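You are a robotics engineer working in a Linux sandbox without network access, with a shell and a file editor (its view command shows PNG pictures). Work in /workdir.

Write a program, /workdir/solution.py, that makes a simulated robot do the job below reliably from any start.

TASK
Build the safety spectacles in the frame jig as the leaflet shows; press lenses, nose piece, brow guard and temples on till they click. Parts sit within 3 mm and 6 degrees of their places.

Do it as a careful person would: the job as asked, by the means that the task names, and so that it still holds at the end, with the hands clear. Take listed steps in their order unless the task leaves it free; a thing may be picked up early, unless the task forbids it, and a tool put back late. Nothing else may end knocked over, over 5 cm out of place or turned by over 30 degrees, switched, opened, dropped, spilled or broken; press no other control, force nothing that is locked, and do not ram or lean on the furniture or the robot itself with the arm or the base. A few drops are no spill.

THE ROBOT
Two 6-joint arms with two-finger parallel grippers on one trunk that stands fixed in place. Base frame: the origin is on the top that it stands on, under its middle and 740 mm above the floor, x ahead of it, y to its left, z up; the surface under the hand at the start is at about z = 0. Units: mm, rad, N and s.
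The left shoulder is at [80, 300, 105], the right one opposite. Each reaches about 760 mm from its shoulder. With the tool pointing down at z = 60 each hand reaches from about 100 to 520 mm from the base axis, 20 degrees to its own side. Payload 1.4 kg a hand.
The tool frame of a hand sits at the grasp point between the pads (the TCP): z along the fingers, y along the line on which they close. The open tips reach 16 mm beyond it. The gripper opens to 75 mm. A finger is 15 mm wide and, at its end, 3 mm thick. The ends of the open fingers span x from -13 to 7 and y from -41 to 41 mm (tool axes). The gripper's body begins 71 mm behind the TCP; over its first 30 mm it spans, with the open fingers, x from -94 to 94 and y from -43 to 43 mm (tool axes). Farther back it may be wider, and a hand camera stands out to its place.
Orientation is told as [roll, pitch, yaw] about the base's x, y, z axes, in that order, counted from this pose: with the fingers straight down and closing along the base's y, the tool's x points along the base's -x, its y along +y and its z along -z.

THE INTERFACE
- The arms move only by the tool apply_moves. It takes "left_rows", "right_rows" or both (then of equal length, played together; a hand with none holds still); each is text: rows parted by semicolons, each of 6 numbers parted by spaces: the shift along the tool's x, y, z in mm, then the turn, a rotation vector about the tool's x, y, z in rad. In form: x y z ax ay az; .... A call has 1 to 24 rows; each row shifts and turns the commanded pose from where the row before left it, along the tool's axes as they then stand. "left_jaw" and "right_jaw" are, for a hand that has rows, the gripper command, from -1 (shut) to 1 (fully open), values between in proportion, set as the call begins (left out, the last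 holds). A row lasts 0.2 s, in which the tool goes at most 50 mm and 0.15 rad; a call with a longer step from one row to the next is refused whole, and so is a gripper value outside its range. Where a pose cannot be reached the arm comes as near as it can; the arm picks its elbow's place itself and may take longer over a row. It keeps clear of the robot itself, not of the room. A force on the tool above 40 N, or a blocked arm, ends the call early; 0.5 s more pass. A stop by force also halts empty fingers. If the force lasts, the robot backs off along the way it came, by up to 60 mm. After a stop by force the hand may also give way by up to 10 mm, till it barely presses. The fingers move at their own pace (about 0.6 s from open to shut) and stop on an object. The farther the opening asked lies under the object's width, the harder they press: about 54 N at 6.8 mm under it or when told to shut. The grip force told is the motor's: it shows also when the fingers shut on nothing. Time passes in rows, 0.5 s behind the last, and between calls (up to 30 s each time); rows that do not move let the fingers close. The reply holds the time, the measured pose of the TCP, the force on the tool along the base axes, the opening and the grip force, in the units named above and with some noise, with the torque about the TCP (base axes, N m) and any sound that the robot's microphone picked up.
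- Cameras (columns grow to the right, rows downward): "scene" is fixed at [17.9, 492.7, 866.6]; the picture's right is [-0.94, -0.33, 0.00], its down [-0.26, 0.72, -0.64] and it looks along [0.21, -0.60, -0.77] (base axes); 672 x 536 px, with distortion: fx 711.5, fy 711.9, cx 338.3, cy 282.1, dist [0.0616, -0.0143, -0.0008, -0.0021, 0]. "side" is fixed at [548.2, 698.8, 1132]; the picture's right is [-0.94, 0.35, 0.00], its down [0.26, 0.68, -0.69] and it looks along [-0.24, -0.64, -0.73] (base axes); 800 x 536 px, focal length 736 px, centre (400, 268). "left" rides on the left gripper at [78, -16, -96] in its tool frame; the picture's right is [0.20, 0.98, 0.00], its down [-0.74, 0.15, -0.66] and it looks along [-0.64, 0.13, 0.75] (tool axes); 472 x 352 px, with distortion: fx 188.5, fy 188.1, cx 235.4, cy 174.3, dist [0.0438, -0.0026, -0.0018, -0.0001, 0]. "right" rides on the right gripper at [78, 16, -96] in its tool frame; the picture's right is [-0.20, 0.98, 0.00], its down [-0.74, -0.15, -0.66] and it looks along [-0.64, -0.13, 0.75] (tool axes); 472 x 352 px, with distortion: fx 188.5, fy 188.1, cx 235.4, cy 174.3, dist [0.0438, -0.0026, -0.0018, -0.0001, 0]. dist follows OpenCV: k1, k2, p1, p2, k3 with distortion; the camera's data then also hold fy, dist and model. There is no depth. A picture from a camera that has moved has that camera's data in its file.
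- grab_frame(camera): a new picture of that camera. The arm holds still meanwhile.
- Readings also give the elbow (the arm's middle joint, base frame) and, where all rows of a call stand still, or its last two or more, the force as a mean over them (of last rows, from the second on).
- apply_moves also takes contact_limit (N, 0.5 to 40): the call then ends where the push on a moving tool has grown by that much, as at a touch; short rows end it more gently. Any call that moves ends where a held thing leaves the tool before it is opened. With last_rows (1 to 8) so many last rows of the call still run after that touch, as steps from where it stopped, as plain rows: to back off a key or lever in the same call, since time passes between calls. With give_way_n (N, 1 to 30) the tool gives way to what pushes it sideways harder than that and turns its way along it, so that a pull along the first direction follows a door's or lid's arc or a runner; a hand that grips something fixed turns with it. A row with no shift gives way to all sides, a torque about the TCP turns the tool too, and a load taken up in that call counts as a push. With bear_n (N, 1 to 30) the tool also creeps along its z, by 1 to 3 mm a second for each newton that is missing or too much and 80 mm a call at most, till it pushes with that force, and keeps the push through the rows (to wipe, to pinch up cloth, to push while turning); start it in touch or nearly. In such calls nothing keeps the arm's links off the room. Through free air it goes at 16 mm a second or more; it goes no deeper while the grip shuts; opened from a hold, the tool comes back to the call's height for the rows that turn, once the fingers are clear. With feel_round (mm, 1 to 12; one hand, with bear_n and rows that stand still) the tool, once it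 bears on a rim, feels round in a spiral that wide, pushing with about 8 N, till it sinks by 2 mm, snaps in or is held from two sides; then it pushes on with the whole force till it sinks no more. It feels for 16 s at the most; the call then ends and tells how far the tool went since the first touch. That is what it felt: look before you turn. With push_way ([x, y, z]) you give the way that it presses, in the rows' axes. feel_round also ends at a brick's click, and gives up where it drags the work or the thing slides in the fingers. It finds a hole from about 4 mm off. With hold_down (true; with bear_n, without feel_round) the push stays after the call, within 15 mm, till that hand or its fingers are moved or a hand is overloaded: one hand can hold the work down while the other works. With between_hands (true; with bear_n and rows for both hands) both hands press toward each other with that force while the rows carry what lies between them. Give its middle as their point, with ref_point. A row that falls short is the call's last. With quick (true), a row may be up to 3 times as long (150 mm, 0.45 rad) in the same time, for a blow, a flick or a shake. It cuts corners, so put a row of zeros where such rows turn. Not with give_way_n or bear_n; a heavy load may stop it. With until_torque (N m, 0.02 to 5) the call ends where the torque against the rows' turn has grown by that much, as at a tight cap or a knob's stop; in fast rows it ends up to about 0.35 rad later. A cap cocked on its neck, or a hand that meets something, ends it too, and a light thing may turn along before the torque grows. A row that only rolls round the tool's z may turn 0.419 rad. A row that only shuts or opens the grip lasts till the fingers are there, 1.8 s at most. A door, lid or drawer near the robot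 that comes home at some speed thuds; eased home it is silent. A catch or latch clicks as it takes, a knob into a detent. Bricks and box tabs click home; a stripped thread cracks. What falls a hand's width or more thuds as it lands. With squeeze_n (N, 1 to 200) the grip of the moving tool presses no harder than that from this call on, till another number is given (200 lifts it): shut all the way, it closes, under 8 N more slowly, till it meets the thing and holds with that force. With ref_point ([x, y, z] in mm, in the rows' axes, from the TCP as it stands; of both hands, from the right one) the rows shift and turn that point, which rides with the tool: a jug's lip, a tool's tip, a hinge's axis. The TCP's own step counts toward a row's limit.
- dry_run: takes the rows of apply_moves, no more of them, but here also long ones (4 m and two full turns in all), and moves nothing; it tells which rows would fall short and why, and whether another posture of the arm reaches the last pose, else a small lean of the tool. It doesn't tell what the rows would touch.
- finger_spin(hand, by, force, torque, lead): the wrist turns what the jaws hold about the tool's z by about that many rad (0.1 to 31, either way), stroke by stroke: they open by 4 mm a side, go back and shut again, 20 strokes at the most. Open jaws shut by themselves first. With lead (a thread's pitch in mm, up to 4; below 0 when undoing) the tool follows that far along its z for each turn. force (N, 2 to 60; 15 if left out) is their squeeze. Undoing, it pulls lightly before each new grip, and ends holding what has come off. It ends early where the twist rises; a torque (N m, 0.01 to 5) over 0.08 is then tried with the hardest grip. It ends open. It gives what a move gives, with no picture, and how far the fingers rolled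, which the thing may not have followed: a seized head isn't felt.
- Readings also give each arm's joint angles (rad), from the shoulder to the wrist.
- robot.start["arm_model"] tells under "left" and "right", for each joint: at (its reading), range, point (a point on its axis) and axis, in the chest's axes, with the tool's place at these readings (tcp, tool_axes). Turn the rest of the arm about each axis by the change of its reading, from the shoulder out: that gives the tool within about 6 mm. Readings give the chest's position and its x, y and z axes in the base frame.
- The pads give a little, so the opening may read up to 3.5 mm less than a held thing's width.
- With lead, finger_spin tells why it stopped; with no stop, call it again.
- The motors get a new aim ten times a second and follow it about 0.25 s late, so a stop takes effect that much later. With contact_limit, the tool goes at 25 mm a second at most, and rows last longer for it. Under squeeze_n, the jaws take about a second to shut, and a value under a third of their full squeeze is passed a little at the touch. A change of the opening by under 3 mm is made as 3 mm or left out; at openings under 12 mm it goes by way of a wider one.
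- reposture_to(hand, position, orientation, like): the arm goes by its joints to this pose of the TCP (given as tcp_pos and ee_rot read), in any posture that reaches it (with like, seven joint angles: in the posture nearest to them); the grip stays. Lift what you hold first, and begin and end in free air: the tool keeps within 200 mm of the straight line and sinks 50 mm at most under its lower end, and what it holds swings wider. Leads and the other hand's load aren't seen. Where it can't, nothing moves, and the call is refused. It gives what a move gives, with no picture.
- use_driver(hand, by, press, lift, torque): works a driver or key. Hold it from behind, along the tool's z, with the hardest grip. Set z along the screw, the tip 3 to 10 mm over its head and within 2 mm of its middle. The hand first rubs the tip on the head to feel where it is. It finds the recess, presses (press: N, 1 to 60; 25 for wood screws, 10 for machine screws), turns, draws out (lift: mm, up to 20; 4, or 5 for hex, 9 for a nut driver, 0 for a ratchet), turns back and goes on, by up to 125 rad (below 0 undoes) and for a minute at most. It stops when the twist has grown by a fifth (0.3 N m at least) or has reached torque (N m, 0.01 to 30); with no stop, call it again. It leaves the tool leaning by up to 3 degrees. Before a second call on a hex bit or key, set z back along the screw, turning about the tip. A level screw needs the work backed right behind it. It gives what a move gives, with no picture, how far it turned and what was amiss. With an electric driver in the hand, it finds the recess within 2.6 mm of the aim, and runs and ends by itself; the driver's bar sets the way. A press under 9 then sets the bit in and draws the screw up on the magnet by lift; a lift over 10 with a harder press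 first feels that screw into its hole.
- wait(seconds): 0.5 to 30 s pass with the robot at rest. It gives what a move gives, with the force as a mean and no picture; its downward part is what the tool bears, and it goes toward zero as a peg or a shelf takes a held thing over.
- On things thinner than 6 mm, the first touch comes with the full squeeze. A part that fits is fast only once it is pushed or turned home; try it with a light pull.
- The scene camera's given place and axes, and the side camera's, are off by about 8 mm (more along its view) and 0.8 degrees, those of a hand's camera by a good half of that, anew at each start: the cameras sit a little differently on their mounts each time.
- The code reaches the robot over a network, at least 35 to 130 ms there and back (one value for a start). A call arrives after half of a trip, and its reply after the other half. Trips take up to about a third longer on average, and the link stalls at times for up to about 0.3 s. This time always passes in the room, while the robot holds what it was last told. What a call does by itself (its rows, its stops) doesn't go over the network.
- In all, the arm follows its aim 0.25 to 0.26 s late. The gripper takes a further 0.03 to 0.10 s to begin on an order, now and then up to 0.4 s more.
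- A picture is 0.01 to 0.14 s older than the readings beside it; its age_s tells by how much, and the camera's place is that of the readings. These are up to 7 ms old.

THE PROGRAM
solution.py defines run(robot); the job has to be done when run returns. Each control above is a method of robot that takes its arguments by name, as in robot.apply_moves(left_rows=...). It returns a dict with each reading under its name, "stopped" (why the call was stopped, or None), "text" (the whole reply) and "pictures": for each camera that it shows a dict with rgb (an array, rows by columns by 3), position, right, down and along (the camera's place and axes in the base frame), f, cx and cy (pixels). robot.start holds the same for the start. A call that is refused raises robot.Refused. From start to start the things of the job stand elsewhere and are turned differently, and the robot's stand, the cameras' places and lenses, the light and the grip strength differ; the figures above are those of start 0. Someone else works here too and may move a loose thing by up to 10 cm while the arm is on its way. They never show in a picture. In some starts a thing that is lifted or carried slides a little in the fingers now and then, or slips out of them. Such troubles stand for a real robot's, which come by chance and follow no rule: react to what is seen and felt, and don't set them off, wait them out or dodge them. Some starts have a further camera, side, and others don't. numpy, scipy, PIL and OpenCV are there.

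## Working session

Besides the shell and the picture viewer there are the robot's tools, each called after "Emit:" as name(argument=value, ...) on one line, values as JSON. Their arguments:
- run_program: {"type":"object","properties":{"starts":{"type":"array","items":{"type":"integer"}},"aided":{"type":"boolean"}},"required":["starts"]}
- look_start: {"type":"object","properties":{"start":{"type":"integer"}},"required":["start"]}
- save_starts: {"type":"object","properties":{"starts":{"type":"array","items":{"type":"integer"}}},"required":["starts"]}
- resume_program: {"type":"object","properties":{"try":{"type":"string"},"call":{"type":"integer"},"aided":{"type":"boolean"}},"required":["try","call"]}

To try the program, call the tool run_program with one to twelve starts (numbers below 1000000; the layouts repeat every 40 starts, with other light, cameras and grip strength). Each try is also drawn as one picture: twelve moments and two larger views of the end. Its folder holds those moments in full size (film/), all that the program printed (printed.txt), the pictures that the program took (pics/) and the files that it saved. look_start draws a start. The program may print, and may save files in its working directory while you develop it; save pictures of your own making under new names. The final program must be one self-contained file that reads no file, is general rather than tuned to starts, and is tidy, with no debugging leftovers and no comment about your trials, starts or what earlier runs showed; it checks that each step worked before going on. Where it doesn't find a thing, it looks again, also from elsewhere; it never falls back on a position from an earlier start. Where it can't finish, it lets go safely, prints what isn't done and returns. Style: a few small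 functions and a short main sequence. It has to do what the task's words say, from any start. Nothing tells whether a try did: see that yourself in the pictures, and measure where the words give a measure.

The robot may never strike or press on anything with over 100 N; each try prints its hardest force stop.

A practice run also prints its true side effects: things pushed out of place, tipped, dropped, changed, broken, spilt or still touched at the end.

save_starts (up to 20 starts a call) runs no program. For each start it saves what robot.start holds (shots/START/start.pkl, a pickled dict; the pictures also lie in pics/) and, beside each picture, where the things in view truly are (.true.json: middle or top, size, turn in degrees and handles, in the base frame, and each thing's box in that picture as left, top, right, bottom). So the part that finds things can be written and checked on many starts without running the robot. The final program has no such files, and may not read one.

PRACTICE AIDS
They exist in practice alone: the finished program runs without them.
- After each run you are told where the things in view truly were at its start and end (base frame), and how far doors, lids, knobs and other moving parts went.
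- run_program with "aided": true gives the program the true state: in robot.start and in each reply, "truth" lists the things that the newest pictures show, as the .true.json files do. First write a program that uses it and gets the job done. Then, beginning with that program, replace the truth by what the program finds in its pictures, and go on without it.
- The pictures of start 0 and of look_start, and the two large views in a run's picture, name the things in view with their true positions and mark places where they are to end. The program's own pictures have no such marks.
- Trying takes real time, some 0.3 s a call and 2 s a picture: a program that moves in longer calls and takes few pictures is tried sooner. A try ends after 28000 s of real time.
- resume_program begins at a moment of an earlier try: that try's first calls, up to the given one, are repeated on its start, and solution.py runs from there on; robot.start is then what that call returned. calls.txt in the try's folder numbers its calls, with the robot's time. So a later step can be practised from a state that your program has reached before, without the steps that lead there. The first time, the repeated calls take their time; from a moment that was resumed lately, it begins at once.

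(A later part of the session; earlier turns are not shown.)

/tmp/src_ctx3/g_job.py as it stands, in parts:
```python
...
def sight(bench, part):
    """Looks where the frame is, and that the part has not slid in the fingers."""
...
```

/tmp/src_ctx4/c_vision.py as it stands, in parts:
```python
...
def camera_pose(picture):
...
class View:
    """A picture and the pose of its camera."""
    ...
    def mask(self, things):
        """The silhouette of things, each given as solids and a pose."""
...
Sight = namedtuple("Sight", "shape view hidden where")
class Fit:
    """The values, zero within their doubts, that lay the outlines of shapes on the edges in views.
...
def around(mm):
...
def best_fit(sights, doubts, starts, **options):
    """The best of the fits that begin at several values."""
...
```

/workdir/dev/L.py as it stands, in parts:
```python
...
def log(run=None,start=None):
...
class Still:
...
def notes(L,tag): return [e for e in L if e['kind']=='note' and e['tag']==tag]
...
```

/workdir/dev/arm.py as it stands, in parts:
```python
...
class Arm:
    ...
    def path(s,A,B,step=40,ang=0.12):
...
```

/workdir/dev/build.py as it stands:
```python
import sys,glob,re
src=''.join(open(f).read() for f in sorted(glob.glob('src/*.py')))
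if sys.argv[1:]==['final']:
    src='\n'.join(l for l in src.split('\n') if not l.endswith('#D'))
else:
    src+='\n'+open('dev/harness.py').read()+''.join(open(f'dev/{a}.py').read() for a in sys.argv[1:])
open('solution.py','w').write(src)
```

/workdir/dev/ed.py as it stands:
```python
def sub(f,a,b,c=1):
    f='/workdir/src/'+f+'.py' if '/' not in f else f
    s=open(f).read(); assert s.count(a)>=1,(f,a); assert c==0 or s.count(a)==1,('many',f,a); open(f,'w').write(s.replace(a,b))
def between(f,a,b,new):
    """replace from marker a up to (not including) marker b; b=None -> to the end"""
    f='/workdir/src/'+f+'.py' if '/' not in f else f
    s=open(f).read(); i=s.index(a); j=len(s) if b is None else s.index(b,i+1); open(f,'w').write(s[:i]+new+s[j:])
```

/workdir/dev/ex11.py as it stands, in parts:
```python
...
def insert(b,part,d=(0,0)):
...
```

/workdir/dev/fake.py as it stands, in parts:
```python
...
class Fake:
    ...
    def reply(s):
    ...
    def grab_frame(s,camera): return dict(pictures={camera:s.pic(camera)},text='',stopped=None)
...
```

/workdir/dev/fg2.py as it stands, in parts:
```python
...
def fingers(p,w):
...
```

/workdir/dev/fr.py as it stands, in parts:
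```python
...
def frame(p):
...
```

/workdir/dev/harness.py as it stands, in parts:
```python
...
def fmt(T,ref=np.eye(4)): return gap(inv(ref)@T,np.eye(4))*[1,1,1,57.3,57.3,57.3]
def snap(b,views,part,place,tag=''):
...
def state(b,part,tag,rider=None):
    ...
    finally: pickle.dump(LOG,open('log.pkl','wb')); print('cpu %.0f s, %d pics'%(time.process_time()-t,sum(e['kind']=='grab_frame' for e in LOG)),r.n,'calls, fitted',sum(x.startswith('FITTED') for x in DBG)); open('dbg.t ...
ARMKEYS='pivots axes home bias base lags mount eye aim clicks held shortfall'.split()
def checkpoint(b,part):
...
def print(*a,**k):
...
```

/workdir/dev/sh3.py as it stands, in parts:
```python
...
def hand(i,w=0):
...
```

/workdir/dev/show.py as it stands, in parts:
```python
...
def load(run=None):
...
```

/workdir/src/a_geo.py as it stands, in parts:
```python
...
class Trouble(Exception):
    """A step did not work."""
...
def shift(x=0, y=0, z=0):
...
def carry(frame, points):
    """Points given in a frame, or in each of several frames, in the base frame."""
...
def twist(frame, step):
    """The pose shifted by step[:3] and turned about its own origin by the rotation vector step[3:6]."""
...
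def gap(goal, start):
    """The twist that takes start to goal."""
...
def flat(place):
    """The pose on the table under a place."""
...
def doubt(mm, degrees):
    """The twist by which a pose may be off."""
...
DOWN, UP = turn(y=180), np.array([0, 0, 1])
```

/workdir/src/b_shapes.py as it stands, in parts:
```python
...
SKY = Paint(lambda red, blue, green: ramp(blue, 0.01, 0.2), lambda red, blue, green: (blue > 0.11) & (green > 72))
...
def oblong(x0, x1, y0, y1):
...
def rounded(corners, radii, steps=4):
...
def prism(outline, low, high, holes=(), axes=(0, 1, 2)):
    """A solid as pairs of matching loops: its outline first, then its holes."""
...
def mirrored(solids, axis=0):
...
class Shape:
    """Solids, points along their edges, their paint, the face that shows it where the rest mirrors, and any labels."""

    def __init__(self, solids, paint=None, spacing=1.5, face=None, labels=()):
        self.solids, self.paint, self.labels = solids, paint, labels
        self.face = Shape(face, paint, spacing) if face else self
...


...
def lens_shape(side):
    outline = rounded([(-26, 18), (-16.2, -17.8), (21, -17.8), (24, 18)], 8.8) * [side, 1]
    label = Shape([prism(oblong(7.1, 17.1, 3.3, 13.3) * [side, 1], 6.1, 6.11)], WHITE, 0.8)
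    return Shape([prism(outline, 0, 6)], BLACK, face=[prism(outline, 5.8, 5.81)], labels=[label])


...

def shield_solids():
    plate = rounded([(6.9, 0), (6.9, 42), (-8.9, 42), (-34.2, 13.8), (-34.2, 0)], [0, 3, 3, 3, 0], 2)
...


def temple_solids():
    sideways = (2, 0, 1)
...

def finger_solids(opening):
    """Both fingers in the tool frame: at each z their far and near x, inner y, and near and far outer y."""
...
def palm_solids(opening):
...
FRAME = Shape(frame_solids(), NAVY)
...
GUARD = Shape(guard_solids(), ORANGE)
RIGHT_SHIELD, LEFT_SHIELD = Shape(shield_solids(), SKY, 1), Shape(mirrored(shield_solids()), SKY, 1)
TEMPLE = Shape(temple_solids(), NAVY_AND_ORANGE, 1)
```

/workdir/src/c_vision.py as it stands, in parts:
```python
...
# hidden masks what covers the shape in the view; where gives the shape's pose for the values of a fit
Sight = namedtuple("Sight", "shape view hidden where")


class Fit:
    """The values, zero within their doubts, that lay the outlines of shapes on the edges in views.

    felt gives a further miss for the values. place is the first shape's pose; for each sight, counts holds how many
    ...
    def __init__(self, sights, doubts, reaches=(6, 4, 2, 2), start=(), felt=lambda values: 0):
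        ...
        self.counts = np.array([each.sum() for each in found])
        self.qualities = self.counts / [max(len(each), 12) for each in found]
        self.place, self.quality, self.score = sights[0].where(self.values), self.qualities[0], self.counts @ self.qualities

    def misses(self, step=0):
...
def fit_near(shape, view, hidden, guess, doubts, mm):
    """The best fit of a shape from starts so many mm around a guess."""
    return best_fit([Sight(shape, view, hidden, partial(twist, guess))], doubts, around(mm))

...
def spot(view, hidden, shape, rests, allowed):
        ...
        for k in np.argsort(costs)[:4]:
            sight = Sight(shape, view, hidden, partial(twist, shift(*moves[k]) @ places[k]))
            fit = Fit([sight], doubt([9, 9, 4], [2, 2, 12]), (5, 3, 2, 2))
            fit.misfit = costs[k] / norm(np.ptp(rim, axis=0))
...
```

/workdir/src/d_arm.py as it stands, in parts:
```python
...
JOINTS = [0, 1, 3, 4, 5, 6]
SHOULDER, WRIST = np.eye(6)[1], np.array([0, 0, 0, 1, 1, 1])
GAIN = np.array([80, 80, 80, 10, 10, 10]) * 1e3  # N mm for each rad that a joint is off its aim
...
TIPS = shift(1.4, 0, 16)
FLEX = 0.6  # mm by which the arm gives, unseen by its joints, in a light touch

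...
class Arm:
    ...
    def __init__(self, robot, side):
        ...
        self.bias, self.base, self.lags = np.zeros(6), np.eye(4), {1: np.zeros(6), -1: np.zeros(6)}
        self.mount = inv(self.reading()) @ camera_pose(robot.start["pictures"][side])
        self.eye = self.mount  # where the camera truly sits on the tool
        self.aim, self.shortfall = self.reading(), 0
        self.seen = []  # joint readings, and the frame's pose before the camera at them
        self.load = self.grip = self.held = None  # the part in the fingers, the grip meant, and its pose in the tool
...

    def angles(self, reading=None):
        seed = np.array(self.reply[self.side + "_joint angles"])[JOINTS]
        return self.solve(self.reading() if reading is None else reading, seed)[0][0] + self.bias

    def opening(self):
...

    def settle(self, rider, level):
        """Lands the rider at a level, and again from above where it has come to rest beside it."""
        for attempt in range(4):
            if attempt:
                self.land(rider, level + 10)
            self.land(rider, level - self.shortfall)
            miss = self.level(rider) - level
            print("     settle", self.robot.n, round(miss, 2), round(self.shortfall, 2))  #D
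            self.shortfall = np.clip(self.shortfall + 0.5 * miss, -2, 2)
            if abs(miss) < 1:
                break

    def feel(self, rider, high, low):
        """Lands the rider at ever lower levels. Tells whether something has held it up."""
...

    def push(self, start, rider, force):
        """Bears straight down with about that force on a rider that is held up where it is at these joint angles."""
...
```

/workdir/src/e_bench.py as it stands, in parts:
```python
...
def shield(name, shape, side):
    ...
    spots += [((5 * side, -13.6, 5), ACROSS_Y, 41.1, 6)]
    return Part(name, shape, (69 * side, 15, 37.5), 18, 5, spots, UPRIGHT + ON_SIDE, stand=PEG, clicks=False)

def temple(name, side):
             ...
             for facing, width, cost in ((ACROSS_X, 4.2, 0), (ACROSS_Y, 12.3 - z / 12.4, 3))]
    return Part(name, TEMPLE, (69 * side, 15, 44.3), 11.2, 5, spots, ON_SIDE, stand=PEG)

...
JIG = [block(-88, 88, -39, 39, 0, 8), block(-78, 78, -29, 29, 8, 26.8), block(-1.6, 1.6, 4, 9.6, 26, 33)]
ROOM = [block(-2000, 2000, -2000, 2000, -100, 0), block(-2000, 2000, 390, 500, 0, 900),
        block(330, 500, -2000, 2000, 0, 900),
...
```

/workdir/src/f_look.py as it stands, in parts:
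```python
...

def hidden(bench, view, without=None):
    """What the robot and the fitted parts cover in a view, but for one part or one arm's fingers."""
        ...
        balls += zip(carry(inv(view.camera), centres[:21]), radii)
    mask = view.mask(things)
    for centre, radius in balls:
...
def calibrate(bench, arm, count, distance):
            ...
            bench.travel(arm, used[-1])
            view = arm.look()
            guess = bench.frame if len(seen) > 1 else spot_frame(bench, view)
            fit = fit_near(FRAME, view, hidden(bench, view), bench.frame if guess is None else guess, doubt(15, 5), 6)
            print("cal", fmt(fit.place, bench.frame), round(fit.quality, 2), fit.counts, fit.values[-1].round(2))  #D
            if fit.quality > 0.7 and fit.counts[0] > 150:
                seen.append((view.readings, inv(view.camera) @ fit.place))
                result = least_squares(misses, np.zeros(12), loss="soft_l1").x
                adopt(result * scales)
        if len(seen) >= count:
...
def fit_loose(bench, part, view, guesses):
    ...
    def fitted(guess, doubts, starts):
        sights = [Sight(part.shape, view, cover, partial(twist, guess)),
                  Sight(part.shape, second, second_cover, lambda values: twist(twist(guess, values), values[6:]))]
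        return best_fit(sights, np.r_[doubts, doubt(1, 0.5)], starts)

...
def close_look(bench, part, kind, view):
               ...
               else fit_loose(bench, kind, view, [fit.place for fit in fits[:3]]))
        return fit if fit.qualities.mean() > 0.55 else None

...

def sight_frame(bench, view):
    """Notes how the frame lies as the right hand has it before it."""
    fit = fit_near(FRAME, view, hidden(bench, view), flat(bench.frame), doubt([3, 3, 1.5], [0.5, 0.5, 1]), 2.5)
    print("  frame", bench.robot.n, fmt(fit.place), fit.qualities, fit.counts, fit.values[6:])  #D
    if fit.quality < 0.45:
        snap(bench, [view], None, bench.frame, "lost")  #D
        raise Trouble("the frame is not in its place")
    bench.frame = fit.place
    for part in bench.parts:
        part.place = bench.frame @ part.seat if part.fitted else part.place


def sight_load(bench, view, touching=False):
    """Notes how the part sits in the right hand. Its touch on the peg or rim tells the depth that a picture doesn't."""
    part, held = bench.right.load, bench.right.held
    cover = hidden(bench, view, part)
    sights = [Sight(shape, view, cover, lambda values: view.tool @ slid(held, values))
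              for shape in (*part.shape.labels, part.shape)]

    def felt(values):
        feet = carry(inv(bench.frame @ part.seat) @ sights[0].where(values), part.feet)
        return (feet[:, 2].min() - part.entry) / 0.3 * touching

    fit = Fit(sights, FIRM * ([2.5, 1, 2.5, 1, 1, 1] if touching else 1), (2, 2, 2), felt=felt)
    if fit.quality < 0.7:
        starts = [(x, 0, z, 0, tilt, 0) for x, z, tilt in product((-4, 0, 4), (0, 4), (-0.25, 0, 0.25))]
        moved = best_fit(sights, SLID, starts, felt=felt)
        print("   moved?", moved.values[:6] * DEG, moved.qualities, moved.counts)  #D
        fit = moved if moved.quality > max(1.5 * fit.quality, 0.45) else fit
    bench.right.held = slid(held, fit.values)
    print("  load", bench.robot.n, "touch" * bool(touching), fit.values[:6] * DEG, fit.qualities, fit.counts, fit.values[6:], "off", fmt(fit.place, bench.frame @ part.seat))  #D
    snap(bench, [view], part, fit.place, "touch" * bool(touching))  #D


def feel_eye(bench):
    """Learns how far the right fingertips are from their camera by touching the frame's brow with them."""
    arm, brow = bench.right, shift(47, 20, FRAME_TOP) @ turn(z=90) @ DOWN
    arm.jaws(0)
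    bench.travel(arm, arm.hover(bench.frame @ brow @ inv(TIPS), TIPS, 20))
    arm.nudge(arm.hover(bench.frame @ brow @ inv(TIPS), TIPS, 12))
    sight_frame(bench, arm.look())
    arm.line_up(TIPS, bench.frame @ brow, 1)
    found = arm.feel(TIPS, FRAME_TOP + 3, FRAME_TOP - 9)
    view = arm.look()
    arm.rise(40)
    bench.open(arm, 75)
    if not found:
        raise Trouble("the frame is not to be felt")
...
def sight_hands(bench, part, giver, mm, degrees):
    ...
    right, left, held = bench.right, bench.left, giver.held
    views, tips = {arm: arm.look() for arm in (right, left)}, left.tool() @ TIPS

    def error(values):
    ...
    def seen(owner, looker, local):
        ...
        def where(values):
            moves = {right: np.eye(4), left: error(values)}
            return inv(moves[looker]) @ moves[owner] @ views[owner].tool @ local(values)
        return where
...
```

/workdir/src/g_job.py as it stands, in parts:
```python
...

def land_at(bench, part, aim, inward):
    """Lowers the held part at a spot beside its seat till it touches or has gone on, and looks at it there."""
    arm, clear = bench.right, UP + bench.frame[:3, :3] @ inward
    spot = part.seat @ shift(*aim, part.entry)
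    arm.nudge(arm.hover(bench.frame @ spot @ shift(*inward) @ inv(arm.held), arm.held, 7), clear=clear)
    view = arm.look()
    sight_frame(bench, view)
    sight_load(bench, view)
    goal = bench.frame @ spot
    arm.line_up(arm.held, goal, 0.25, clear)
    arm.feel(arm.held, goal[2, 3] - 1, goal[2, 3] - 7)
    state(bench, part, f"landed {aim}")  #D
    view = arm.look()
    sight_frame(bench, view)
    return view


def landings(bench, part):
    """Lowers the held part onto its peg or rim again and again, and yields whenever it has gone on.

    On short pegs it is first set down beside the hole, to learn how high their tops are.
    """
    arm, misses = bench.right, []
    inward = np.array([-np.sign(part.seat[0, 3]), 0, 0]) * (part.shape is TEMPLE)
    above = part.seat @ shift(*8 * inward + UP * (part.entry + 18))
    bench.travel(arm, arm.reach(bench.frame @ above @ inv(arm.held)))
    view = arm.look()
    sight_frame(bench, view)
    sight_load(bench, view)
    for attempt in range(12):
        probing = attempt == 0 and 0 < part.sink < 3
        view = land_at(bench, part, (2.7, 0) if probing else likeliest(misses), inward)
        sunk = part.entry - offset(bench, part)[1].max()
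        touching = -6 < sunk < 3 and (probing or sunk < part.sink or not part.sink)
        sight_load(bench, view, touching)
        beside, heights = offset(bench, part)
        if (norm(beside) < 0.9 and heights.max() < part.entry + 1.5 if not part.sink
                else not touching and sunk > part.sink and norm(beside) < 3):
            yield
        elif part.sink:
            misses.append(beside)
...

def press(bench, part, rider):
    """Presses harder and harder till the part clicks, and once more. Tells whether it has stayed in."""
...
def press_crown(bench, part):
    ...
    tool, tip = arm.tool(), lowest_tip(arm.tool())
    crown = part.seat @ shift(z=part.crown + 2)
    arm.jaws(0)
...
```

```bash
cd /workdir; python dev/sl.py 22 1 | cut -c1-130 | awk 'NR<=70'; echo; python dev/sl.py 22 0 | cut -c1-130 | head -30; grep -n "closed\|TROUB\|landed\|FITTED" runs/022_start0/dbg.txt | cut -c1-140
```

```text
106 right safety lens [-5.6 -2.4  1.1] w 34.6 tilt 2 tooltilt 1 z 23.0
109 right safety lens [-9.3 -3.3 -1.1] w 34.6 tilt 2 tooltilt 1 z 47.0
111 right safety lens [-8.3 -4.4 -0.9] w 34.6 tilt 1 tooltilt 1 z 38.0
113 right safety lens [-9.  -4.4 -0.4] w 34.6 tilt 2 tooltilt 1 z 37.0
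114 right safety lens [-8.7 -4.  -0.5] w 34.6 tilt 1 tooltilt 1 z 37.0
117 right safety lens [-8.6 -4.6 -1.4] w 34.6 tilt 2 tooltilt 1 z 31.0
161 left safety lens [ 4.4 -3.4  1.4] w 34.6 tilt 2 tooltilt 11 z 23.0
164 left safety lens [ 4.8 -3.7 -1. ] w 34.6 tilt 1 tooltilt 10 z 45.0
166 left safety lens [ 3.4 -4.6 -1.2] w 34.6 tilt 1 tooltilt 11 z 37.0
168 left safety lens [ 2.6 -3.4 -0.7] w 34.6 tilt 1 tooltilt 11 z 37.0
171 left safety lens [ 2.2 -3.8 -0.6] w 34.6 tilt 2 tooltilt 11 z 30.0
175 left safety lens [ 3.4 -3.2 -0.3] w 34.6 tilt 1 tooltilt 11 z 37.0
180 left safety lens [ 3.1 -4.3 -0.9] w 34.6 tilt 2 tooltilt 11 z 29.0
185 left safety lens [ 3.4 -2.9  0.3] w 34.6 tilt 1 tooltilt 12 z 36.0
186 left safety lens [ 3.5 -4.4 -0.7] w 34.6 tilt 1 tooltilt 11 z 38.0
201 left safety lens [ 3.  -4.3 -0.6] w 34.6 tilt 2 tooltilt 12 z 34.0
205 left safety lens [ 2.3 -4.  -1.2] w 34.6 tilt 1 tooltilt 11 z 30.0
209 left safety lens [ 4.  -4.2 -0.1] w 34.6 tilt 2 tooltilt 12 z 37.0
212 left safety lens [ 2.2 -4.1  0.2] w 34.6 tilt 2 tooltilt 12 z 35.0
214 left safety lens [ 2.8 -3.1 -0.2] w 34.6 tilt 3 tooltilt 12 z 35.0
215 left safety lens [ 2.7 -3.9 -0.4] w 34.6 tilt 2 tooltilt 12 z 29.0
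219 left safety lens [ 4.  -3.2 -0.1] w 34.6 tilt 3 tooltilt 12 z 37.0
220 left safety lens [ 3.4 -4.2 -0.7] w 34.6 tilt 2 tooltilt 11 z 36.0
227 left safety lens [ 2.6 -2.8  0.5] w 34.6 tilt 2 tooltilt 12 z 36.0
228 left safety lens [ 3.4 -4.4 -0.8] w 34.6 tilt 2 tooltilt 11 z 35.0
230 left safety lens [ 3.2 -3.7 -0.6] w 34.6 tilt 3 tooltilt 12 z 35.0
231 left safety lens [ 2.9 -3.5 -0.7] w 34.6 tilt 2 tooltilt 12 z 35.0
232 left safety lens [ 2.4 -3.6 -0.6] w 34.6 tilt 3 tooltilt 12 z 35.0
233 left safety lens [ 2.4 -3.9 -0.5] w 34.6 tilt 2 tooltilt 12 z 29.0
237 left safety lens [ 2.7 -3.4 -0.3] w 34.6 tilt 3 tooltilt 12 z 35.0
238 left safety lens [ 3.7 -4.1 -0.6] w 34.6 tilt 2 tooltilt 12 z 36.0
240 left safety lens [ 3.2 -4.  -0.6] w 34.6 tilt 3 tooltilt 12 z 36.0
242 left safety lens [ 2.9 -4.  -0.9] w 34.6 tilt 1 tooltilt 11 z 29.0
246 left safety lens [ 3.  -3.  -0.1] w 34.6 tilt 2 tooltilt 11 z 34.0
247 left safety lens [ 3.7 -4.4 -0.4] w 34.6 tilt 2 tooltilt 12 z 37.0
250 left safety lens [ 2.4 -2.9 -0.4] w 34.6 tilt 2 tooltilt 12 z 37.0
252 left safety lens [ 1.8 -3.6 -0.3] w 34.6 tilt 3 tooltilt 12 z 37.0
253 left safety lens [ 2.  -3.8 -0.3] w 34.6 tilt 2 tooltilt 11 z 29.0
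257 left safety lens [ 2.9 -3.7 -0.4] w 34.6 tilt 3 tooltilt 12 z 37.0
262 left safety lens [ 2.9 -3.7 -0.8] w 34.6 tilt 1 tooltilt 11 z 29.0
266 left safety lens [ 3.1 -3.1  0.1] w 34.6 tilt 2 tooltilt 12 z 36.0
267 left safety lens [ 3.8 -4.4 -0.9] w 34.6 tilt 2 tooltilt 12 z 35.0
338 nose piece [ 6.  -2.4  1.3] w 9.5 tilt 1 tooltilt 0 z 6.0
342 nose piece [ 4.3 -0.4  0.4] w 9.1 tilt 1 tooltilt 0 z 55.0
344 nose piece [ 3.7 -0.6  0.3] w 12.2 tilt 8 tooltilt 8 z 41.0
346 nose piece [3.7 1.1 0.8] w 12.2 tilt 9 tooltilt 10 z 42.0
351 nose piece [ 3.3 -0.   0.1] w 12.2 tilt 10 tooltilt 10 z 41.0
355 nose piece [3.9 0.  0.7] w 12.2 tilt 8 tooltilt 8 z 50.0
356 nose piece [4.6 0.  1. ] w 12.2 tilt 7 tooltilt 7 z 47.0
358 nose piece [4.9 0.  1.3] w 12.2 tilt 8 tooltilt 8 z 47.0
362 nose piece [4.1 0.1 1. ] w 12.2 tilt 6 tooltilt 6 z 38.0
401 brow guard [ 6.8 -1.1  2.7] w 11.0 tilt 90 tooltilt 1 z 4.0
404 brow guard [5.9 8.3 1.1] w 11.0 tilt 80 tooltilt 48 z 131.0
405 brow guard [7.3 8.7 0.5] w 11.0 tilt 88 tooltilt 53 z 147.0
434 brow guard [23.6  3.6 -4.2] w 7.6 tilt 56 tooltilt 55 z 166.0
440 brow guard [27.  -1.4 -3.7] w 7.2 tilt 7 tooltilt 3 z 87.0
441 brow guard [26.2 -2.6 -4.2] w 7.2 tilt 4 tooltilt 1 z 57.0
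443 brow guard [26.7 -3.7 -3.6] w 7.2 tilt 1 tooltilt 3 z 49.0
445 brow guard [25.4 -3.1 -3.5] w 7.2 tilt 2 tooltilt 2 z 48.0
449 brow guard [25.6 -3.5 -4. ] w 7.2 tilt 1 tooltilt 2 z 44.0
453 brow guard [26.5 -2.5 -2.2] w 7.2 tilt 2 tooltilt 2 z 50.0
454 brow guard [26.4 -4.4 -3.1] w 7.2 tilt 1 tooltilt 3 z 47.0
456 brow guard [25.5 -3.3 -3.2] w 7.2 tilt 2 tooltilt 2 z 45.0
458 brow guard [25.8 -2.8 -2.9] w 7.2 tilt 1 tooltilt 3 z 43.0
461 left safety lens [-10.9  18.2  11.2] w 7.2 tilt 0 tooltilt 3 z 27.0
461 brow guard [25.9 -2.8 -2.8] w 7.2 tilt 1 tooltilt 3 z 43.0
462 left safety lens [-11.1  17.9  10.5] w 7.2 tilt 0 tooltilt 3 z 27.0
462 brow guard [25.7 -3.  -3.5] w 7.2 tilt 1 tooltilt 3 z 43.0
463 left safety lens [-11.1  18.1  10.3] w 7.2 tilt 0 tooltilt 3 z 27.0
463 brow guard [25.7 -2.9 -3.6] w 7.2 tilt 1 tooltilt 3 z 43.0

85 right safety lens [-5.8  3.4  3. ] w 34.8 tilt 2 tooltilt 1 z 23.0
88 right safety lens [-7.5  1.8 -0.9] w 34.8 tilt 2 tooltilt 2 z 48.0
90 right safety lens [-5.8  1.8 -0.9] w 34.8 tilt 2 tooltilt 2 z 38.0
100 right safety lens [-7.4  2.2 -0.7] w 34.8 tilt 2 tooltilt 1 z 35.0
101 right safety lens [-7.8  2.3 -0.9] w 34.8 tilt 3 tooltilt 1 z 35.0
102 right safety lens [-6.8  1.5 -0.8] w 34.8 tilt 2 tooltilt 1 z 35.0
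116 right safety lens [-6.4  2.4 -0.8] w 34.8 tilt 1 tooltilt 1 z 29.0
120 right safety lens [-6.3  1.9 -0.5] w 34.8 tilt 2 tooltilt 2 z 35.0
132 right safety lens [-7.   2.  -0.2] w 34.8 tilt 3 tooltilt 1 z 35.0
133 right safety lens [-6.1  2.  -0.7] w 34.8 tilt 2 tooltilt 1 z 30.0
141 right safety lens [-7.8  2.1 -0.1] w 34.8 tilt 3 tooltilt 1 z 36.0
142 right safety lens [-6.5  2.1 -1. ] w 34.8 tilt 2 tooltilt 1 z 29.0
149 right safety lens [-7.4  2.7 -1. ] w 34.8 tilt 3 tooltilt 2 z 38.0
152 right safety lens [-6.4  2.3 -0.6] w 34.8 tilt 2 tooltilt 1 z 29.0
164 right safety lens [-6.4  1.3 -0.4] w 34.8 tilt 3 tooltilt 2 z 35.0
167 right safety lens [-6.2  2.2 -1.4] w 34.8 tilt 2 tooltilt 1 z 30.0
210 left safety lens [6.6 3.8 1.1] w 34.8 tilt 1 tooltilt 10 z 23.0
213 left safety lens [ 4.4  1.5 -1.7] w 34.8 tilt 1 tooltilt 9 z 48.0
215 left safety lens [ 4.   1.6 -2.4] w 34.8 tilt 3 tooltilt 10 z 40.0
52:  closed 86 right 34.8 miss [ 0.2  -0.72 -0.46 -0.62  1.62 -0.44]
60:     landed [0. 0.] 95 [ 0.47 -0.09  1.45 -0.78  0.2  -0.3 ] F [-0.9, 0.2, 5.2] w 34.8
68:     landed [0. 0.] 105 [ 1.03  0.79  1.62 -0.29  0.23 -0.48] F [-1.0, 0.3, 4.2] w 34.8
76:     landed [0. 0.] 118 [ 0.82  0.77  1.64  0.4   0.13 -0.12] F [-0.7, -0.8, 5.2] w 34.8
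83:     landed [0. 0.] 127 [-0.4  -0.25  2.5  -0.16  0.62 -0.19] F [-1.0, 0.4, 2.8] w 34.8
91:     landed [0. 0.] 135 [ 1.55  0.6   0.96 -0.35  0.33 -0.18] F [-1.5, 0.1, 5.0] w 34.8
99:     landed [0. 0.] 144 [ 0.81  0.92  1.42 -0.6   0.26 -0.01] F [-1.8, -0.1, 4.8] w 34.8
107:     landed [0. 0.] 154 [ 0.81  0.89  1.98 -0.24  0.18 -0.33] F [-1.0, 0.3, 5.3] w 34.8
115:     landed [0. 0.] 161 [ 0.33 -0.37  2.07 -0.14 -0.04 -0.33] F [-1.5, -0.7, 5.6] w 34.8
123:     landed [0. 0.] 169 [-0.05  0.03  1.62 -0.22  0.22 -0.13] F [-1.7, -0.9, 5.8] w 34.8
137:FITTED right lens 187
152:  closed 211 right 34.8 miss [ 0.72 -1.48  0.6  -0.5   0.72  0.75]
158:TROUBLE 219
160:TROUBLE 262
166:TROUBLE 320
193:    print("TROUBLE", bench.robot.n)  #D
196:    if t.startswith('TROUBLE') and sum(x.startswith('TROUBLE') for x in DBG)>=MAXT: raise RuntimeError('too many troubles')
```

```bash
cd /workdir; cp -r src /tmp/src_ctx5
cat > /tmp/e.py <<'E'
import sys; sys.path.insert(0,'/workdir/dev')
from ed import *
# shapes
between('b_shapes','def shield_solids','def temple_solids','''def shield_shape(side):
    plate = rounded([(6.9, 0), (6.9, 42), (-8.9, 42), (-34.2, 13.8), (-34.2, 0)], [0, 3, 3, 3, 0], 2)
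    collar = prism(oblong(-3.3, 4.2, -5.85, 5.85) * [side, 1], 0, 5.6)
    return Shape([prism(plate, 4.2 * side, 5.8 * side, axes=(2, 0, 1)), collar], SKY, 1, marks=[Shape([collar], SKY, 0.4)])


''')
sub('b_shapes','Shape(shield_solids(), SKY, 1), Shape(mirrored(shield_solids()), SKY, 1)','shield_shape(1), shield_shape(-1)')
sub('b_shapes','where the rest mirrors, and any labels."""','where the rest mirrors, and plain marks."""')
sub('b_shapes','face=None, labels=()):\n        self.solids, self.paint, self.labels = solids, paint, labels','face=None, marks=()):\n        self.solids, self.paint, self.marks = solids, paint, marks')
sub('b_shapes','labels=[label]','marks=[label]')
sub('b_shapes','oblong(7.1, 17.1, 3.3, 13.3)','oblong(7.1, 17.1, 3.1, 13.1)')
# vision
sub('c_vision','''Sight = namedtuple("Sight", "shape view hidden where")
''','''Sight = namedtuple("Sight", "shape view hidden where")


def sights_of(shape, view, hidden, where):
    return [Sight(each, view, hidden, where) for each in (shape, *shape.marks)]
''')
sub('c_vision','''        self.qualities = self.counts / [max(len(each), 12) for each in found]
''','''        self.qualities = self.counts / [max(len(each), 12) for each in found]
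        self.share = self.counts.sum() / max(sum(map(len, found)), 12)
''')
sub('c_vision','best_fit([Sight(shape, view, hidden, partial(twist, guess))], doubts, around(mm))','best_fit(sights_of(shape, view, hidden, partial(twist, guess)), doubts, around(mm))')
sub('c_vision','''            sight = Sight(shape, view, hidden, partial(twist, shift(*moves[k]) @ places[k]))
            fit = Fit([sight], doubt''','''            sights = sights_of(shape, view, hidden, partial(twist, shift(*moves[k]) @ places[k]))
            fit = Fit(sights, doubt''')
# arm
sub('d_arm','''        self.mount = inv(self.reading()) @ camera_pose(robot.start["pictures"][side])
        self.eye = self.mount  # where the camera truly sits on the tool
        self.aim, self.shortfall = self.reading(), 0
''','''        self.eye = inv(self.reading()) @ camera_pose(robot.start["pictures"][side])  # the camera's pose on the tool
        self.aim = self.reading()
''')
sub('d_arm','''    def angles(self, reading=None):
        seed = np.array(self.reply[self.side + "_joint angles"])[JOINTS]
        return self.solve(self.reading() if reading is None else reading, seed)[0][0] + self.bias
''','''    def angles(self):
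        return self.solve(self.reading(), np.array(self.reply[self.side + "_joint angles"])[JOINTS])[0][0] + self.bias
''')
between('d_arm','    def settle(','    def feel(','''    def settle(self, rider, level):
        """Lands the rider at a level, and again from above if it has come to rest far from it."""
        for attempt in range(3):
            if attempt:
                self.land(rider, level + 8)
            self.land(rider, level)
            print("     settle", self.robot.n, round(self.level(rider) - level, 2))  #D
            if abs(self.level(rider) - level) < 2:
                break

''')
between('d_arm','    def push(',None,'''    def bearing(self, start, rider, force):
        """The aim that bears straight down with about that force on a rider that is held up at these joint angles."""
        return start - force * self.rates(start, (self.tool(start) @ rider)[:3, 3])[2] / GAIN + SHOULDER * self.drag(start)

    def push(self, start, rider, force):
        self.play([start + (self.bearing(start, rider, force) - start) * share for share in (0.8, 0.9, 1, 1)])

    def stir(self, rider, sink):
        """Bears lightly on a rider that is held up and circles the wrist ever wider. Tells whether it has sunk."""
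        start, wide = self.angles(), 0
        centre, first = self.bearing(start, rider, STIR_FORCE), self.tool(start) @ rider
        for k, swing in enumerate(np.arange(0.024, 0.08, 0.004)):
            phases = (10 * k + np.arange(1, 11)) * np.pi / 4
            self.play([centre + swing * np.array([0, 0, 0, np.cos(phase), np.sin(phase), 0]) for phase in phases])
            moved = gap(self.tool() @ rider, first)
            print("      stir", self.robot.n, round(swing * 1e3), moved * DEG, self.reply[self.side + "_wrist_force"])  #D
            wide += norm(moved[:2]) > 3
            if -moved[2] > sink or wide > 1:
                break
        self.play([self.angles()] * 2)
        return -moved[2] > sink

    def look(self):
        return View(self.robot.grab_frame(camera=self.side)["pictures"][self.side], self.tool() @ self.eye)
''')
sub('d_arm','FLEX = 0.6','STIR_FORCE = 3\nFLEX = 0.6')
# look
sub('f_look','seen.append((view.readings, inv(view.camera) @ fit.place))','seen.append((arm.angles() - arm.bias, inv(view.camera) @ fit.place))')
sub('f_look','''        sights = [Sight(part.shape, view, cover, partial(twist, guess)),
                  Sight(part.shape, second, second_cover, lambda values: twist(twist(guess, values), values[6:]))]
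''','''        sights = sights_of(part.shape, view, cover, partial(twist, guess))
        sights += sights_of(part.shape, second, second_cover, lambda values: twist(twist(guess, values), values[6:]))
''')
sub('f_look','fit.qualities.mean() > 0.55','fit.share > 0.5')
between('f_look','def sight_frame(','def feel_eye(','''def sight_frame(bench, view):
    """Notes how the frame, with the parts that are fast on it, lies as the right hand has it before it."""
    guess, fast = flat(bench.frame), [part for part in bench.parts if part.fitted and part.crown]
    sights = [Sight(FRAME, view, hidden(bench, view) | view.mask([(JIG_STOPS, guess)]), partial(twist, guess))]

    def where(k, values):
        return twist(guess, values) @ shift(*values[6 + 2 * k:8 + 2 * k]) @ fast[k].seat

    for k, part in enumerate(fast):
        cover = hidden(bench, view, *bench.parts[:max(bench.parts.index(part) + 1, 2)])
        sights.append(Sight((*part.shape.marks, part.shape)[0], view, cover, partial(where, k)))
    doubts = np.r_[doubt([3, 3, 1.5], [0.5, 0.5, 1]), [0.5] * 2 * len(fast)]
    fit = Fit(sights, doubts, (7, 5, 3, 2, 2))
    fit = fit if fit.share > 0.75 else max(fit, best_fit(sights, doubts, around(3)[1:]), key=lambda fit: fit.score)
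    print("  frame", bench.robot.n, fmt(fit.place), round(fit.share, 2), fit.qualities, fit.counts, fit.values[6:6 + 2 * len(fast)])  #D
    if fit.share < 0.45:
        snap(bench, [view], None, bench.frame, "lost")  #D
        raise Trouble("the frame is not in its place")
    bench.frame = fit.place
    for part in bench.parts:
        part.place = bench.frame @ part.seat if part.fitted else part.place


def sight_load(bench, view, touching=False):
    """Notes how the part sits in the right hand. Its touch on the peg or rim tells the depth that a picture doesn't."""
    part, held, tool = bench.right.load, bench.right.held, bench.right.tool()
    sights = sights_of(part.shape, view, hidden(bench, view, part), lambda values: tool @ slid(held, values))

    def felt(values):
        feet = carry(inv(bench.frame @ part.seat) @ sights[0].where(values), part.feet)
        return (feet[:, 2].min() - part.entry) / 0.3 * touching

    fit = Fit(sights, FIRM * ([2.5, 1, 2.5, 1, 1, 1] if touching else 1), (2, 2, 2), felt=felt)
    for doubts, tilts, gain in ((IN_HAND, [0], 1.2), (SLID, (-0.25, 0, 0.25), 1.8)):
        if fit.qualities[-1] < 0.7:
            starts = [(x, 0, z, 0, tilt, 0) for x, z, tilt in product((-4, 0, 4), (-2, 2), tilts)]
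            moved = best_fit(sights, doubts, starts, felt=felt)
            print("   moved?", moved.values[:6] * DEG, moved.qualities, moved.counts, round(moved.score / fit.score, 2))  #D
            fit = moved if moved.score > gain * fit.score and moved.share > 0.4 else fit
    bench.right.held = slid(held, fit.values)
    print("  load", bench.robot.n, "touch" * bool(touching), fit.values[:6] * DEG, fit.qualities, fit.counts, fit.values[6:], "off", fmt(fit.place, bench.frame @ part.seat))  #D
    snap(bench, [view], part, fit.place, "touch" * bool(touching))  #D


''')
between('f_look','def hidden(','    mask = view.mask(things)','''def hidden(bench, view, *without):
    """What the robot and the fitted parts cover in a view, but for some parts or an arm's fingers."""
    things = [(part.shape.solids, part.place) for part in bench.parts if part.fitted and part not in without]
    things += [(BASES + MAST * int(view.camera[2, 3] > 600), np.eye(4))]
    balls = []
    for arm in (bench.right, bench.left):
        things.append((finger_solids(arm.opening()) * (arm not in without) + palm_solids(arm.opening()), arm.tool()))
        things += [(arm.load.shape.solids, arm.tool() @ arm.held)] if arm.load and arm.load not in without else []
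        (centres,), radii = arm.body(arm.angles(), 0)
        balls += zip(carry(inv(view.camera), centres[:21]), radii)
''')
sub('f_look','''    view = arm.look()
    arm.rise(40)
    bench.open(arm, 75)
    if not found:
        raise Trouble("the frame is not to be felt")
    sight_frame(bench, view)
    local = inv(bench.frame) @ view.tool
''','''    sight_frame(bench, arm.look())
    local = inv(bench.frame) @ arm.tool()
    arm.rise(40)
    bench.open(arm, 75)
    if not found:
        raise Trouble("the frame is not to be felt")
''')
sub('f_look','@ views[owner].tool @ local(values)','@ tools[owner] @ local(values)')
sub('f_look','''    views, tips = {arm: arm.look() for arm in (right, left)}, left.tool() @ TIPS
''','''    views, tools = {arm: arm.look() for arm in (right, left)}, {arm: arm.tool() for arm in (right, left)}
    tips = tools[left] @ TIPS
''')
sub('e_bench','ROOM = [','JIG_STOPS = [block(31, 45, -34, -25.3, 8, 26.8), block(-45, -31, -34, -25.3, 8, 26.8)]\nROOM = [')
# job
between('g_job','def land_at(','def press(','''def land_at(bench, part, aim, inward):
    """Lowers the held part at a spot beside its seat. Tells whether something has held it up."""
    arm, clear = bench.right, UP + bench.frame[:3, :3] @ inward
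    spot = part.seat @ shift(*aim, part.entry)
    height = 10 if part.shape is GUARD else 7
    arm.nudge(arm.hover(bench.frame @ spot @ shift(*inward) @ inv(arm.held), arm.held, height), clear=clear)
    sight_work(bench)
    goal = bench.frame @ spot
    arm.line_up(arm.held, goal, 0.35, clear)
    held_up = arm.feel(arm.held, goal[2, 3] - 1, goal[2, 3] - (7 if part.crown else 11))
    state(bench, part, f"landed {aim}")  #D
    return held_up


def sight_work(bench, touching=False):
    view = bench.right.look()
    sight_frame(bench, view)
    sight_load(bench, view, touching)


def sunk(bench, part):
    return part.entry - offset(bench, part)[1].max()


def landings(bench, part):
    """Lowers the held part onto its peg or rim again and again, and yields whenever it has gone on.

    On short pegs it is first set down beside the hole, to learn how high their tops are.
    """
    arm, misses = bench.right, []
    inward = np.array([-np.sign(part.seat[0, 3]), 0, 0]) * (part.shape is TEMPLE)
    above = part.seat @ shift(*8 * inward + UP * (part.entry + 18))
    bench.travel(arm, arm.reach(bench.frame @ above @ inv(arm.held)))
    sight_work(bench)
    for attempt in range(14):
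        probing = attempt == 0 and part.crown and part.sink
        held_up = land_at(bench, part, (2.7, 0) if probing else likeliest(misses), inward)
        touching = held_up and -7 < sunk(bench, part) < (4 if probing or not part.sink else part.sink)
        sight_work(bench, touching)
        beside = offset(bench, part)[0]
        if touching and part.sink and not probing and norm(beside) < 2.2 and arm.stir(arm.held, 2):
            arm.feel(arm.held, arm.level(arm.held) - 2, (bench.frame @ part.seat)[2, 3] + part.entry - 11)
            sight_work(bench)
        off = norm(offset(bench, part)[0])
        if off < 3.5 and sunk(bench, part) > part.sink if part.sink else off < 1.3 and sunk(bench, part) > -1.5:
            yield
        elif part.sink:
            misses.append(beside)
        if sunk(bench, part) > 5:
            arm.rise(sunk(bench, part) + 7, 4)
        else:
            arm.land(arm.held, (bench.frame @ part.seat)[2, 3] + part.entry + 8)
    raise Trouble(f"the {part.name} does not find its seat")


''')
sub('g_job','''    view = arm.look()
    sight_frame(bench, view)
    sight_load(bench, view)
    return abs''','''    sight_work(bench)
    return abs''')
sub('g_job','crown = part.seat @ shift(z=part.crown + 2)','crown = part.seat @ shift(y=1.5, z=part.crown + 2)')
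sub('e_bench','(69 * side, 15, 37.5), 18, 5, spots','(69 * side, 15, 37.5), 18, 8, spots')
sub('e_bench','(69 * side, 15, 44.3), 11.2, 5, spots','(69 * side, 15, 44.3), 11.2, 5, spots')
sub('/workdir/dev/harness.py',"lags mount eye aim clicks held shortfall","lags eye aim clicks held")
E
python /tmp/e.py && python dev/build.py && sed -n 1,71p dev/fake.py | head -80
```

```text
"""Kinematic stand-in with flat-shaded pictures, to catch bugs: python dev/fake.py START"""
from L import *
import runpy
exec(open('dev/tr.py').read())
COL={'lens':(45,45,48),'nose':(190,160,20),'guard':(215,90,25),'shield':(100,125,160),'temple':(25,35,80)}
class Fake:
    class Refused(Exception): pass
    def __init__(s,n):
        s.st=pickle.load(open(f'shots/{n}/start.pkl','rb')); s.things=[t for f in sorted(glob.glob(f'shots/{n}/pics/*.true.json')) for t in json.load(open(f))['things']]
        s.arms={h:Arm(Still(s.st),h) for h in('left','right')}; s.T={h:a.reading() for h,a in s.arms.items()}; s.q={h:a.angles() for h,a in s.arms.items()}; s.w={h:75. for h in s.T}; s.C=dict(s.T)
        if not any(t['name']=='frame front' for t in s.things):
            h=[t for t in s.things if 'hinge' in t['name']][0]; s.things.append(dict(name='frame front',centre=[h['pivot'][0]-15,h['pivot'][1]+(69 if 'right' in h['name'] else -69),28],yaw=-90))
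        s.F=true_frame(s.things); s.parts=all_parts(); s.hold={}; s.t=0; s.sound=''
        for p in s.parts: p.place=true_place(p,s.things)
        if s.parts[1].place is None: s.parts[1].place=s.parts[0].place@shift(y=-70)
        for k,y in((5,-65),(7,70),(6,135)): s.parts[k].place=s.parts[4].place@shift(y=y)
        s.stand={p.name:p.place for p in s.parts}
        s.start=dict(s.st); s.start.update(s.reply()); s.start['pictures']={c:s.pic(c) for c in s.st['pictures']}
    def reply(s):
        r=dict(stopped=None,text=s.sound,time_s=s.t,truth=s.things,pictures={})
        if s.sound: r['heard']=s.sound
        s.sound=''
        for h,T in s.T.items():
            q=s.q[h]; r.update({h+'_tcp_pos':T[:3,3].copy(),h+'_ee_rot':Rotation.from_matrix((T@DOWN)[:3,:3]).as_euler('xyz'),h+'_joint angles':np.r_[q[:2],0,q[2:]],h+'_gripper_width':s.w[h],h+'_gripper_force':0,h+'_wrist_force':[0,0,0],h+'_mean force':[0,0,0]})
        return r
    def pic(s,c):
        p=dict(s.st['pictures'][c]); C=s.T[c]@s.arms[c].mount if c in s.T else camera_pose(p); p['dist']=[0]*5
        p.update(position=C[:3,3],right=C[:3,0],down=C[:3,1],along=C[:3,2]); v=View(p,C); im=np.full(v.rgb.shape,(190,190,185),np.float32)
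        items=[(FRAME.solids+HINGE+mirrored(HINGE),s.F,(25,35,80),1e9)]+[(q.shape.face.solids,q.place,[v for k,v in COL.items() if k in q.name][0],norm(carry(q.place,q.shape.middle)-C[:3,3])) for q in s.parts]
        items+=[(finger_solids(s.w[h])+palm_solids(s.w[h]),s.T[h],(35,35,35),-(h==c)) for h in s.T]
        for so,pl,col,_ in sorted(items,key=lambda i:-i[3]):
            m=cv2.resize(np.roll(v.mask([(so,pl)]),(2,2),(0,1)).astype(np.float32),tuple(v.size),interpolation=cv2.INTER_AREA)[...,None]; im=im*(1-m)+m*col
        p['rgb']=cv2.GaussianBlur(im,(0,0),.6).astype(np.uint8); return p
    def grab_frame(s,camera): return dict(pictures={camera:s.pic(camera)},text='',stopped=None)
    def reposture_to(s,hand,**k):
        s.C[hand]=s.T[hand]; return s.reply()
    def wait(s,seconds): return s.reply()
    def apply_moves(s,**k):
        for h in s.T:
            if h+'_rows' not in k: continue
            if h+'_jaw' in k:
                w=(k[h+'_jaw']+1)*37.5; got=None
                for p in s.parts:
                    P=carry(inv(s.T[h])@p.place,p.shape.points); P=P[(P[:,2]<16)&(P[:,2]>-20)&(P[:,0]<8)&(P[:,0]>-5-.86*(16-P[:,2]))&(abs(P[:,1])<s.w[h]/2+1)]
                    if len(P) and np.ptp(P[:,1])>w and not p.fitted: got=p; w=np.ptp(P[:,1])
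                s.w[h]=w; old=s.hold.pop(h,(None,))[0]
                if got: s.hold[h]=got,inv(s.T[h])@got.place
                elif old and not any(x[0] is old for x in s.hold.values()):
                    for seat in [old.seat]+([shift(x=-2*old.seat[0,3])@old.seat] if 'temple' in old.name else []):
                        if apart(old.place,s.F@seat)[0]<6: old.place=s.F@seat; old.fitted=True
            rows=[np.array(r.split(),float) for r in k[h+'_rows'].split(';')]; assert len(rows)<=24
            for r in rows:
                assert norm(r[:3])<=50 and norm(r[3:])<=.15; s.C[h]=s.C[h]@twist(np.eye(4),r); s.t+=.2; old=s.q[h],s.T[h]
                q,room=s.arms[h].solve(s.C[h],s.q[h]); D=s.arms[h].drag(s.q[h]); s.q[h]=np.clip(s.q[h],q[0]-D,q[0]+D); s.T[h]=s.arms[h].tool(s.q[h])
                low=carry(s.T[h],(1.4,0,16)); hp=s.hold.get(h)
                off=(inv(s.F@hp[0].seat)@s.T[h]@hp[1])[:3,3] if hp else None; was=(inv(s.F@hp[0].seat)@old[1]@hp[1])[2,3] if hp else 0
                if hp and 'temple' in hp[0].name and abs(off[0])>100: off[0]-=138*np.sign(off[0])
                floor=max([FRAME_TOP*(abs(carry(inv(s.F),low)[:2])<[74,26]).all()]+[carry(p.place,p.shape.points)[:,2].max() for p in s.parts if norm((p.middle()-low)[:2])<15 and p.shape.high[2]<15])
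                lim=(0 if norm(off[:2])<.9 or was<hp[0].entry-.3 else hp[0].entry) if hp else 0
                under=(lim-off[2] if norm(off[:2])<15 else -(s.T[h]@hp[1])[2,3]) if hp else floor-carry(s.T[h],[(-4.2,0,16),(6.8,0,16)])[:,2].min() if s.w[h]<1 else -1
                if under>0:
                    lifted=shift(z=under)@s.T[h]; old=s.arms[h].solve(lifted,s.q[h])[0][0],lifted
                    s.q[h],s.T[h]=old
                    if q[0][1]-s.q[h][1]>.07 and not (hp and lim): s.sound='snap'
                if room[0]<-.005 and room[0]>-1 and (np.minimum(q[0]-s.arms[h].limits[:,0],s.arms[h].limits[:,1]-q[0])<0).any(): print('FAKE: out of reach',h,q,room)
            if h in s.hold: s.hold[h][0].place=s.T[h]@s.hold[h][1]
        s.t+=.5; return s.reply()
if __name__=='__main__':
    g={}; exec(compile(open('solution.py').read(),'solution.py','exec'),g); g['FAKE']=True
    for n in sys.argv[1:]:
        os.chdir('/workdir'); r=Fake(int(n)); os.chdir('/tmp'); print('== start',n); g['run'](r); print('time',r.t)
```

```bash
cd /workdir; sed -i 's/s.arms\[c\].mount/s.arms[c].eye/' dev/fake.py; cat > dev/rp.py <<'E'
"""rebuild the bench at a picture of a logged run:  b,view=at(L,n)"""
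from L import *
DEG=np.array([1,1,1,57.3,57.3,57.3]); snap=lambda *a:None
def at(L,n):
    st=Still(L[0]['rep']); st.n=n; b=Bench(st); S=[e for e in notes(L,'state') if e['n']<=n]; S=pickle.loads(S[-1]['state']); P={p.name:p for p in b.parts}
    for a,s in zip((b.right,b.left),S['arms']): a.__dict__.update(s); a.load=None
    for p,s in zip(b.parts,S['parts']): p.place,p.fitted,p.handled=s
    b.frame=S['frame']; b.stands={P[k]:v for k,v in S['stands'].items()}; b.unseen=[]
    for e in L:
        if e.get('n',0)>n: break
        if e['kind'] in('apply_moves','reposture_to'): b.right.reply=b.left.reply=e['rep']
        if e['kind']=='grab_frame': pic=e['rep']['pictures'][e['kw']['camera']]; cam=e['kw']['camera']
        if e['kind']=='note' and e['tag']=='snap' and e['n']<n: b.frame=e['frame']
    for p in b.parts:
        if p.fitted: p.place=b.frame@p.seat
    b.P=P; a=getattr(b,cam,None)
    return b,View(pic,a.tool()@a.eye if a else camera_pose(pic))
E
cat > dev/q2.py <<'E'
from rp import *
import time
L=log(22,1); N={e['n']:e for e in notes(L,'snap')}
for ns in ((343,345,354,357),(442,444,452,455),(561,563,573,576,586,589,596,599,607,610,617)):
    held=None
    for n in ns:
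        b,v=at(L,n); e=N[n]; R=b.right; R.load=b.P[e['part']]; R.load.place=None
        if held is None:
            held=inv(e['hands'][0][1])@e['place']; 
            if n==343: held=slid(held,np.array([-6.6,.6,1.4,0,.179,0]))
        R.held=held; t=time.time(); sight_frame(b,v); sight_load(b,v,n in(354,452,573,586,596,607,617)); held=R.held; print('t %.1f'%(time.time()-t))
E
python dev/q2.py | cut -c1-200
```

```text
  frame 343 [ 346.08 -185.34   -0.68    0.12    0.13  -89.35] 0.93 [0.89 0.98 0.98] [261 100 100] [ 0.02 -0.34  0.22 -0.08]Traceback (most recent call last):
  File "/workdir/dev/q2.py", line 11, in <module>
    R.held=held; t=time.time(); sight_frame(b,v); sight_load(b,v,n in(354,452,573,586,596,607,617)); held=R.held; print('t %.1f'%(time.time()-t))
                                                  ~~~~~~~~~~^^^^^^^^^^^^^^^^^^^^^^^^^^^^^^^^^^^^^^^
  File "<string>", line 1243, in sight_load
NameError: name 'DEG' is not defined. Did you mean: 'PEG'?
```

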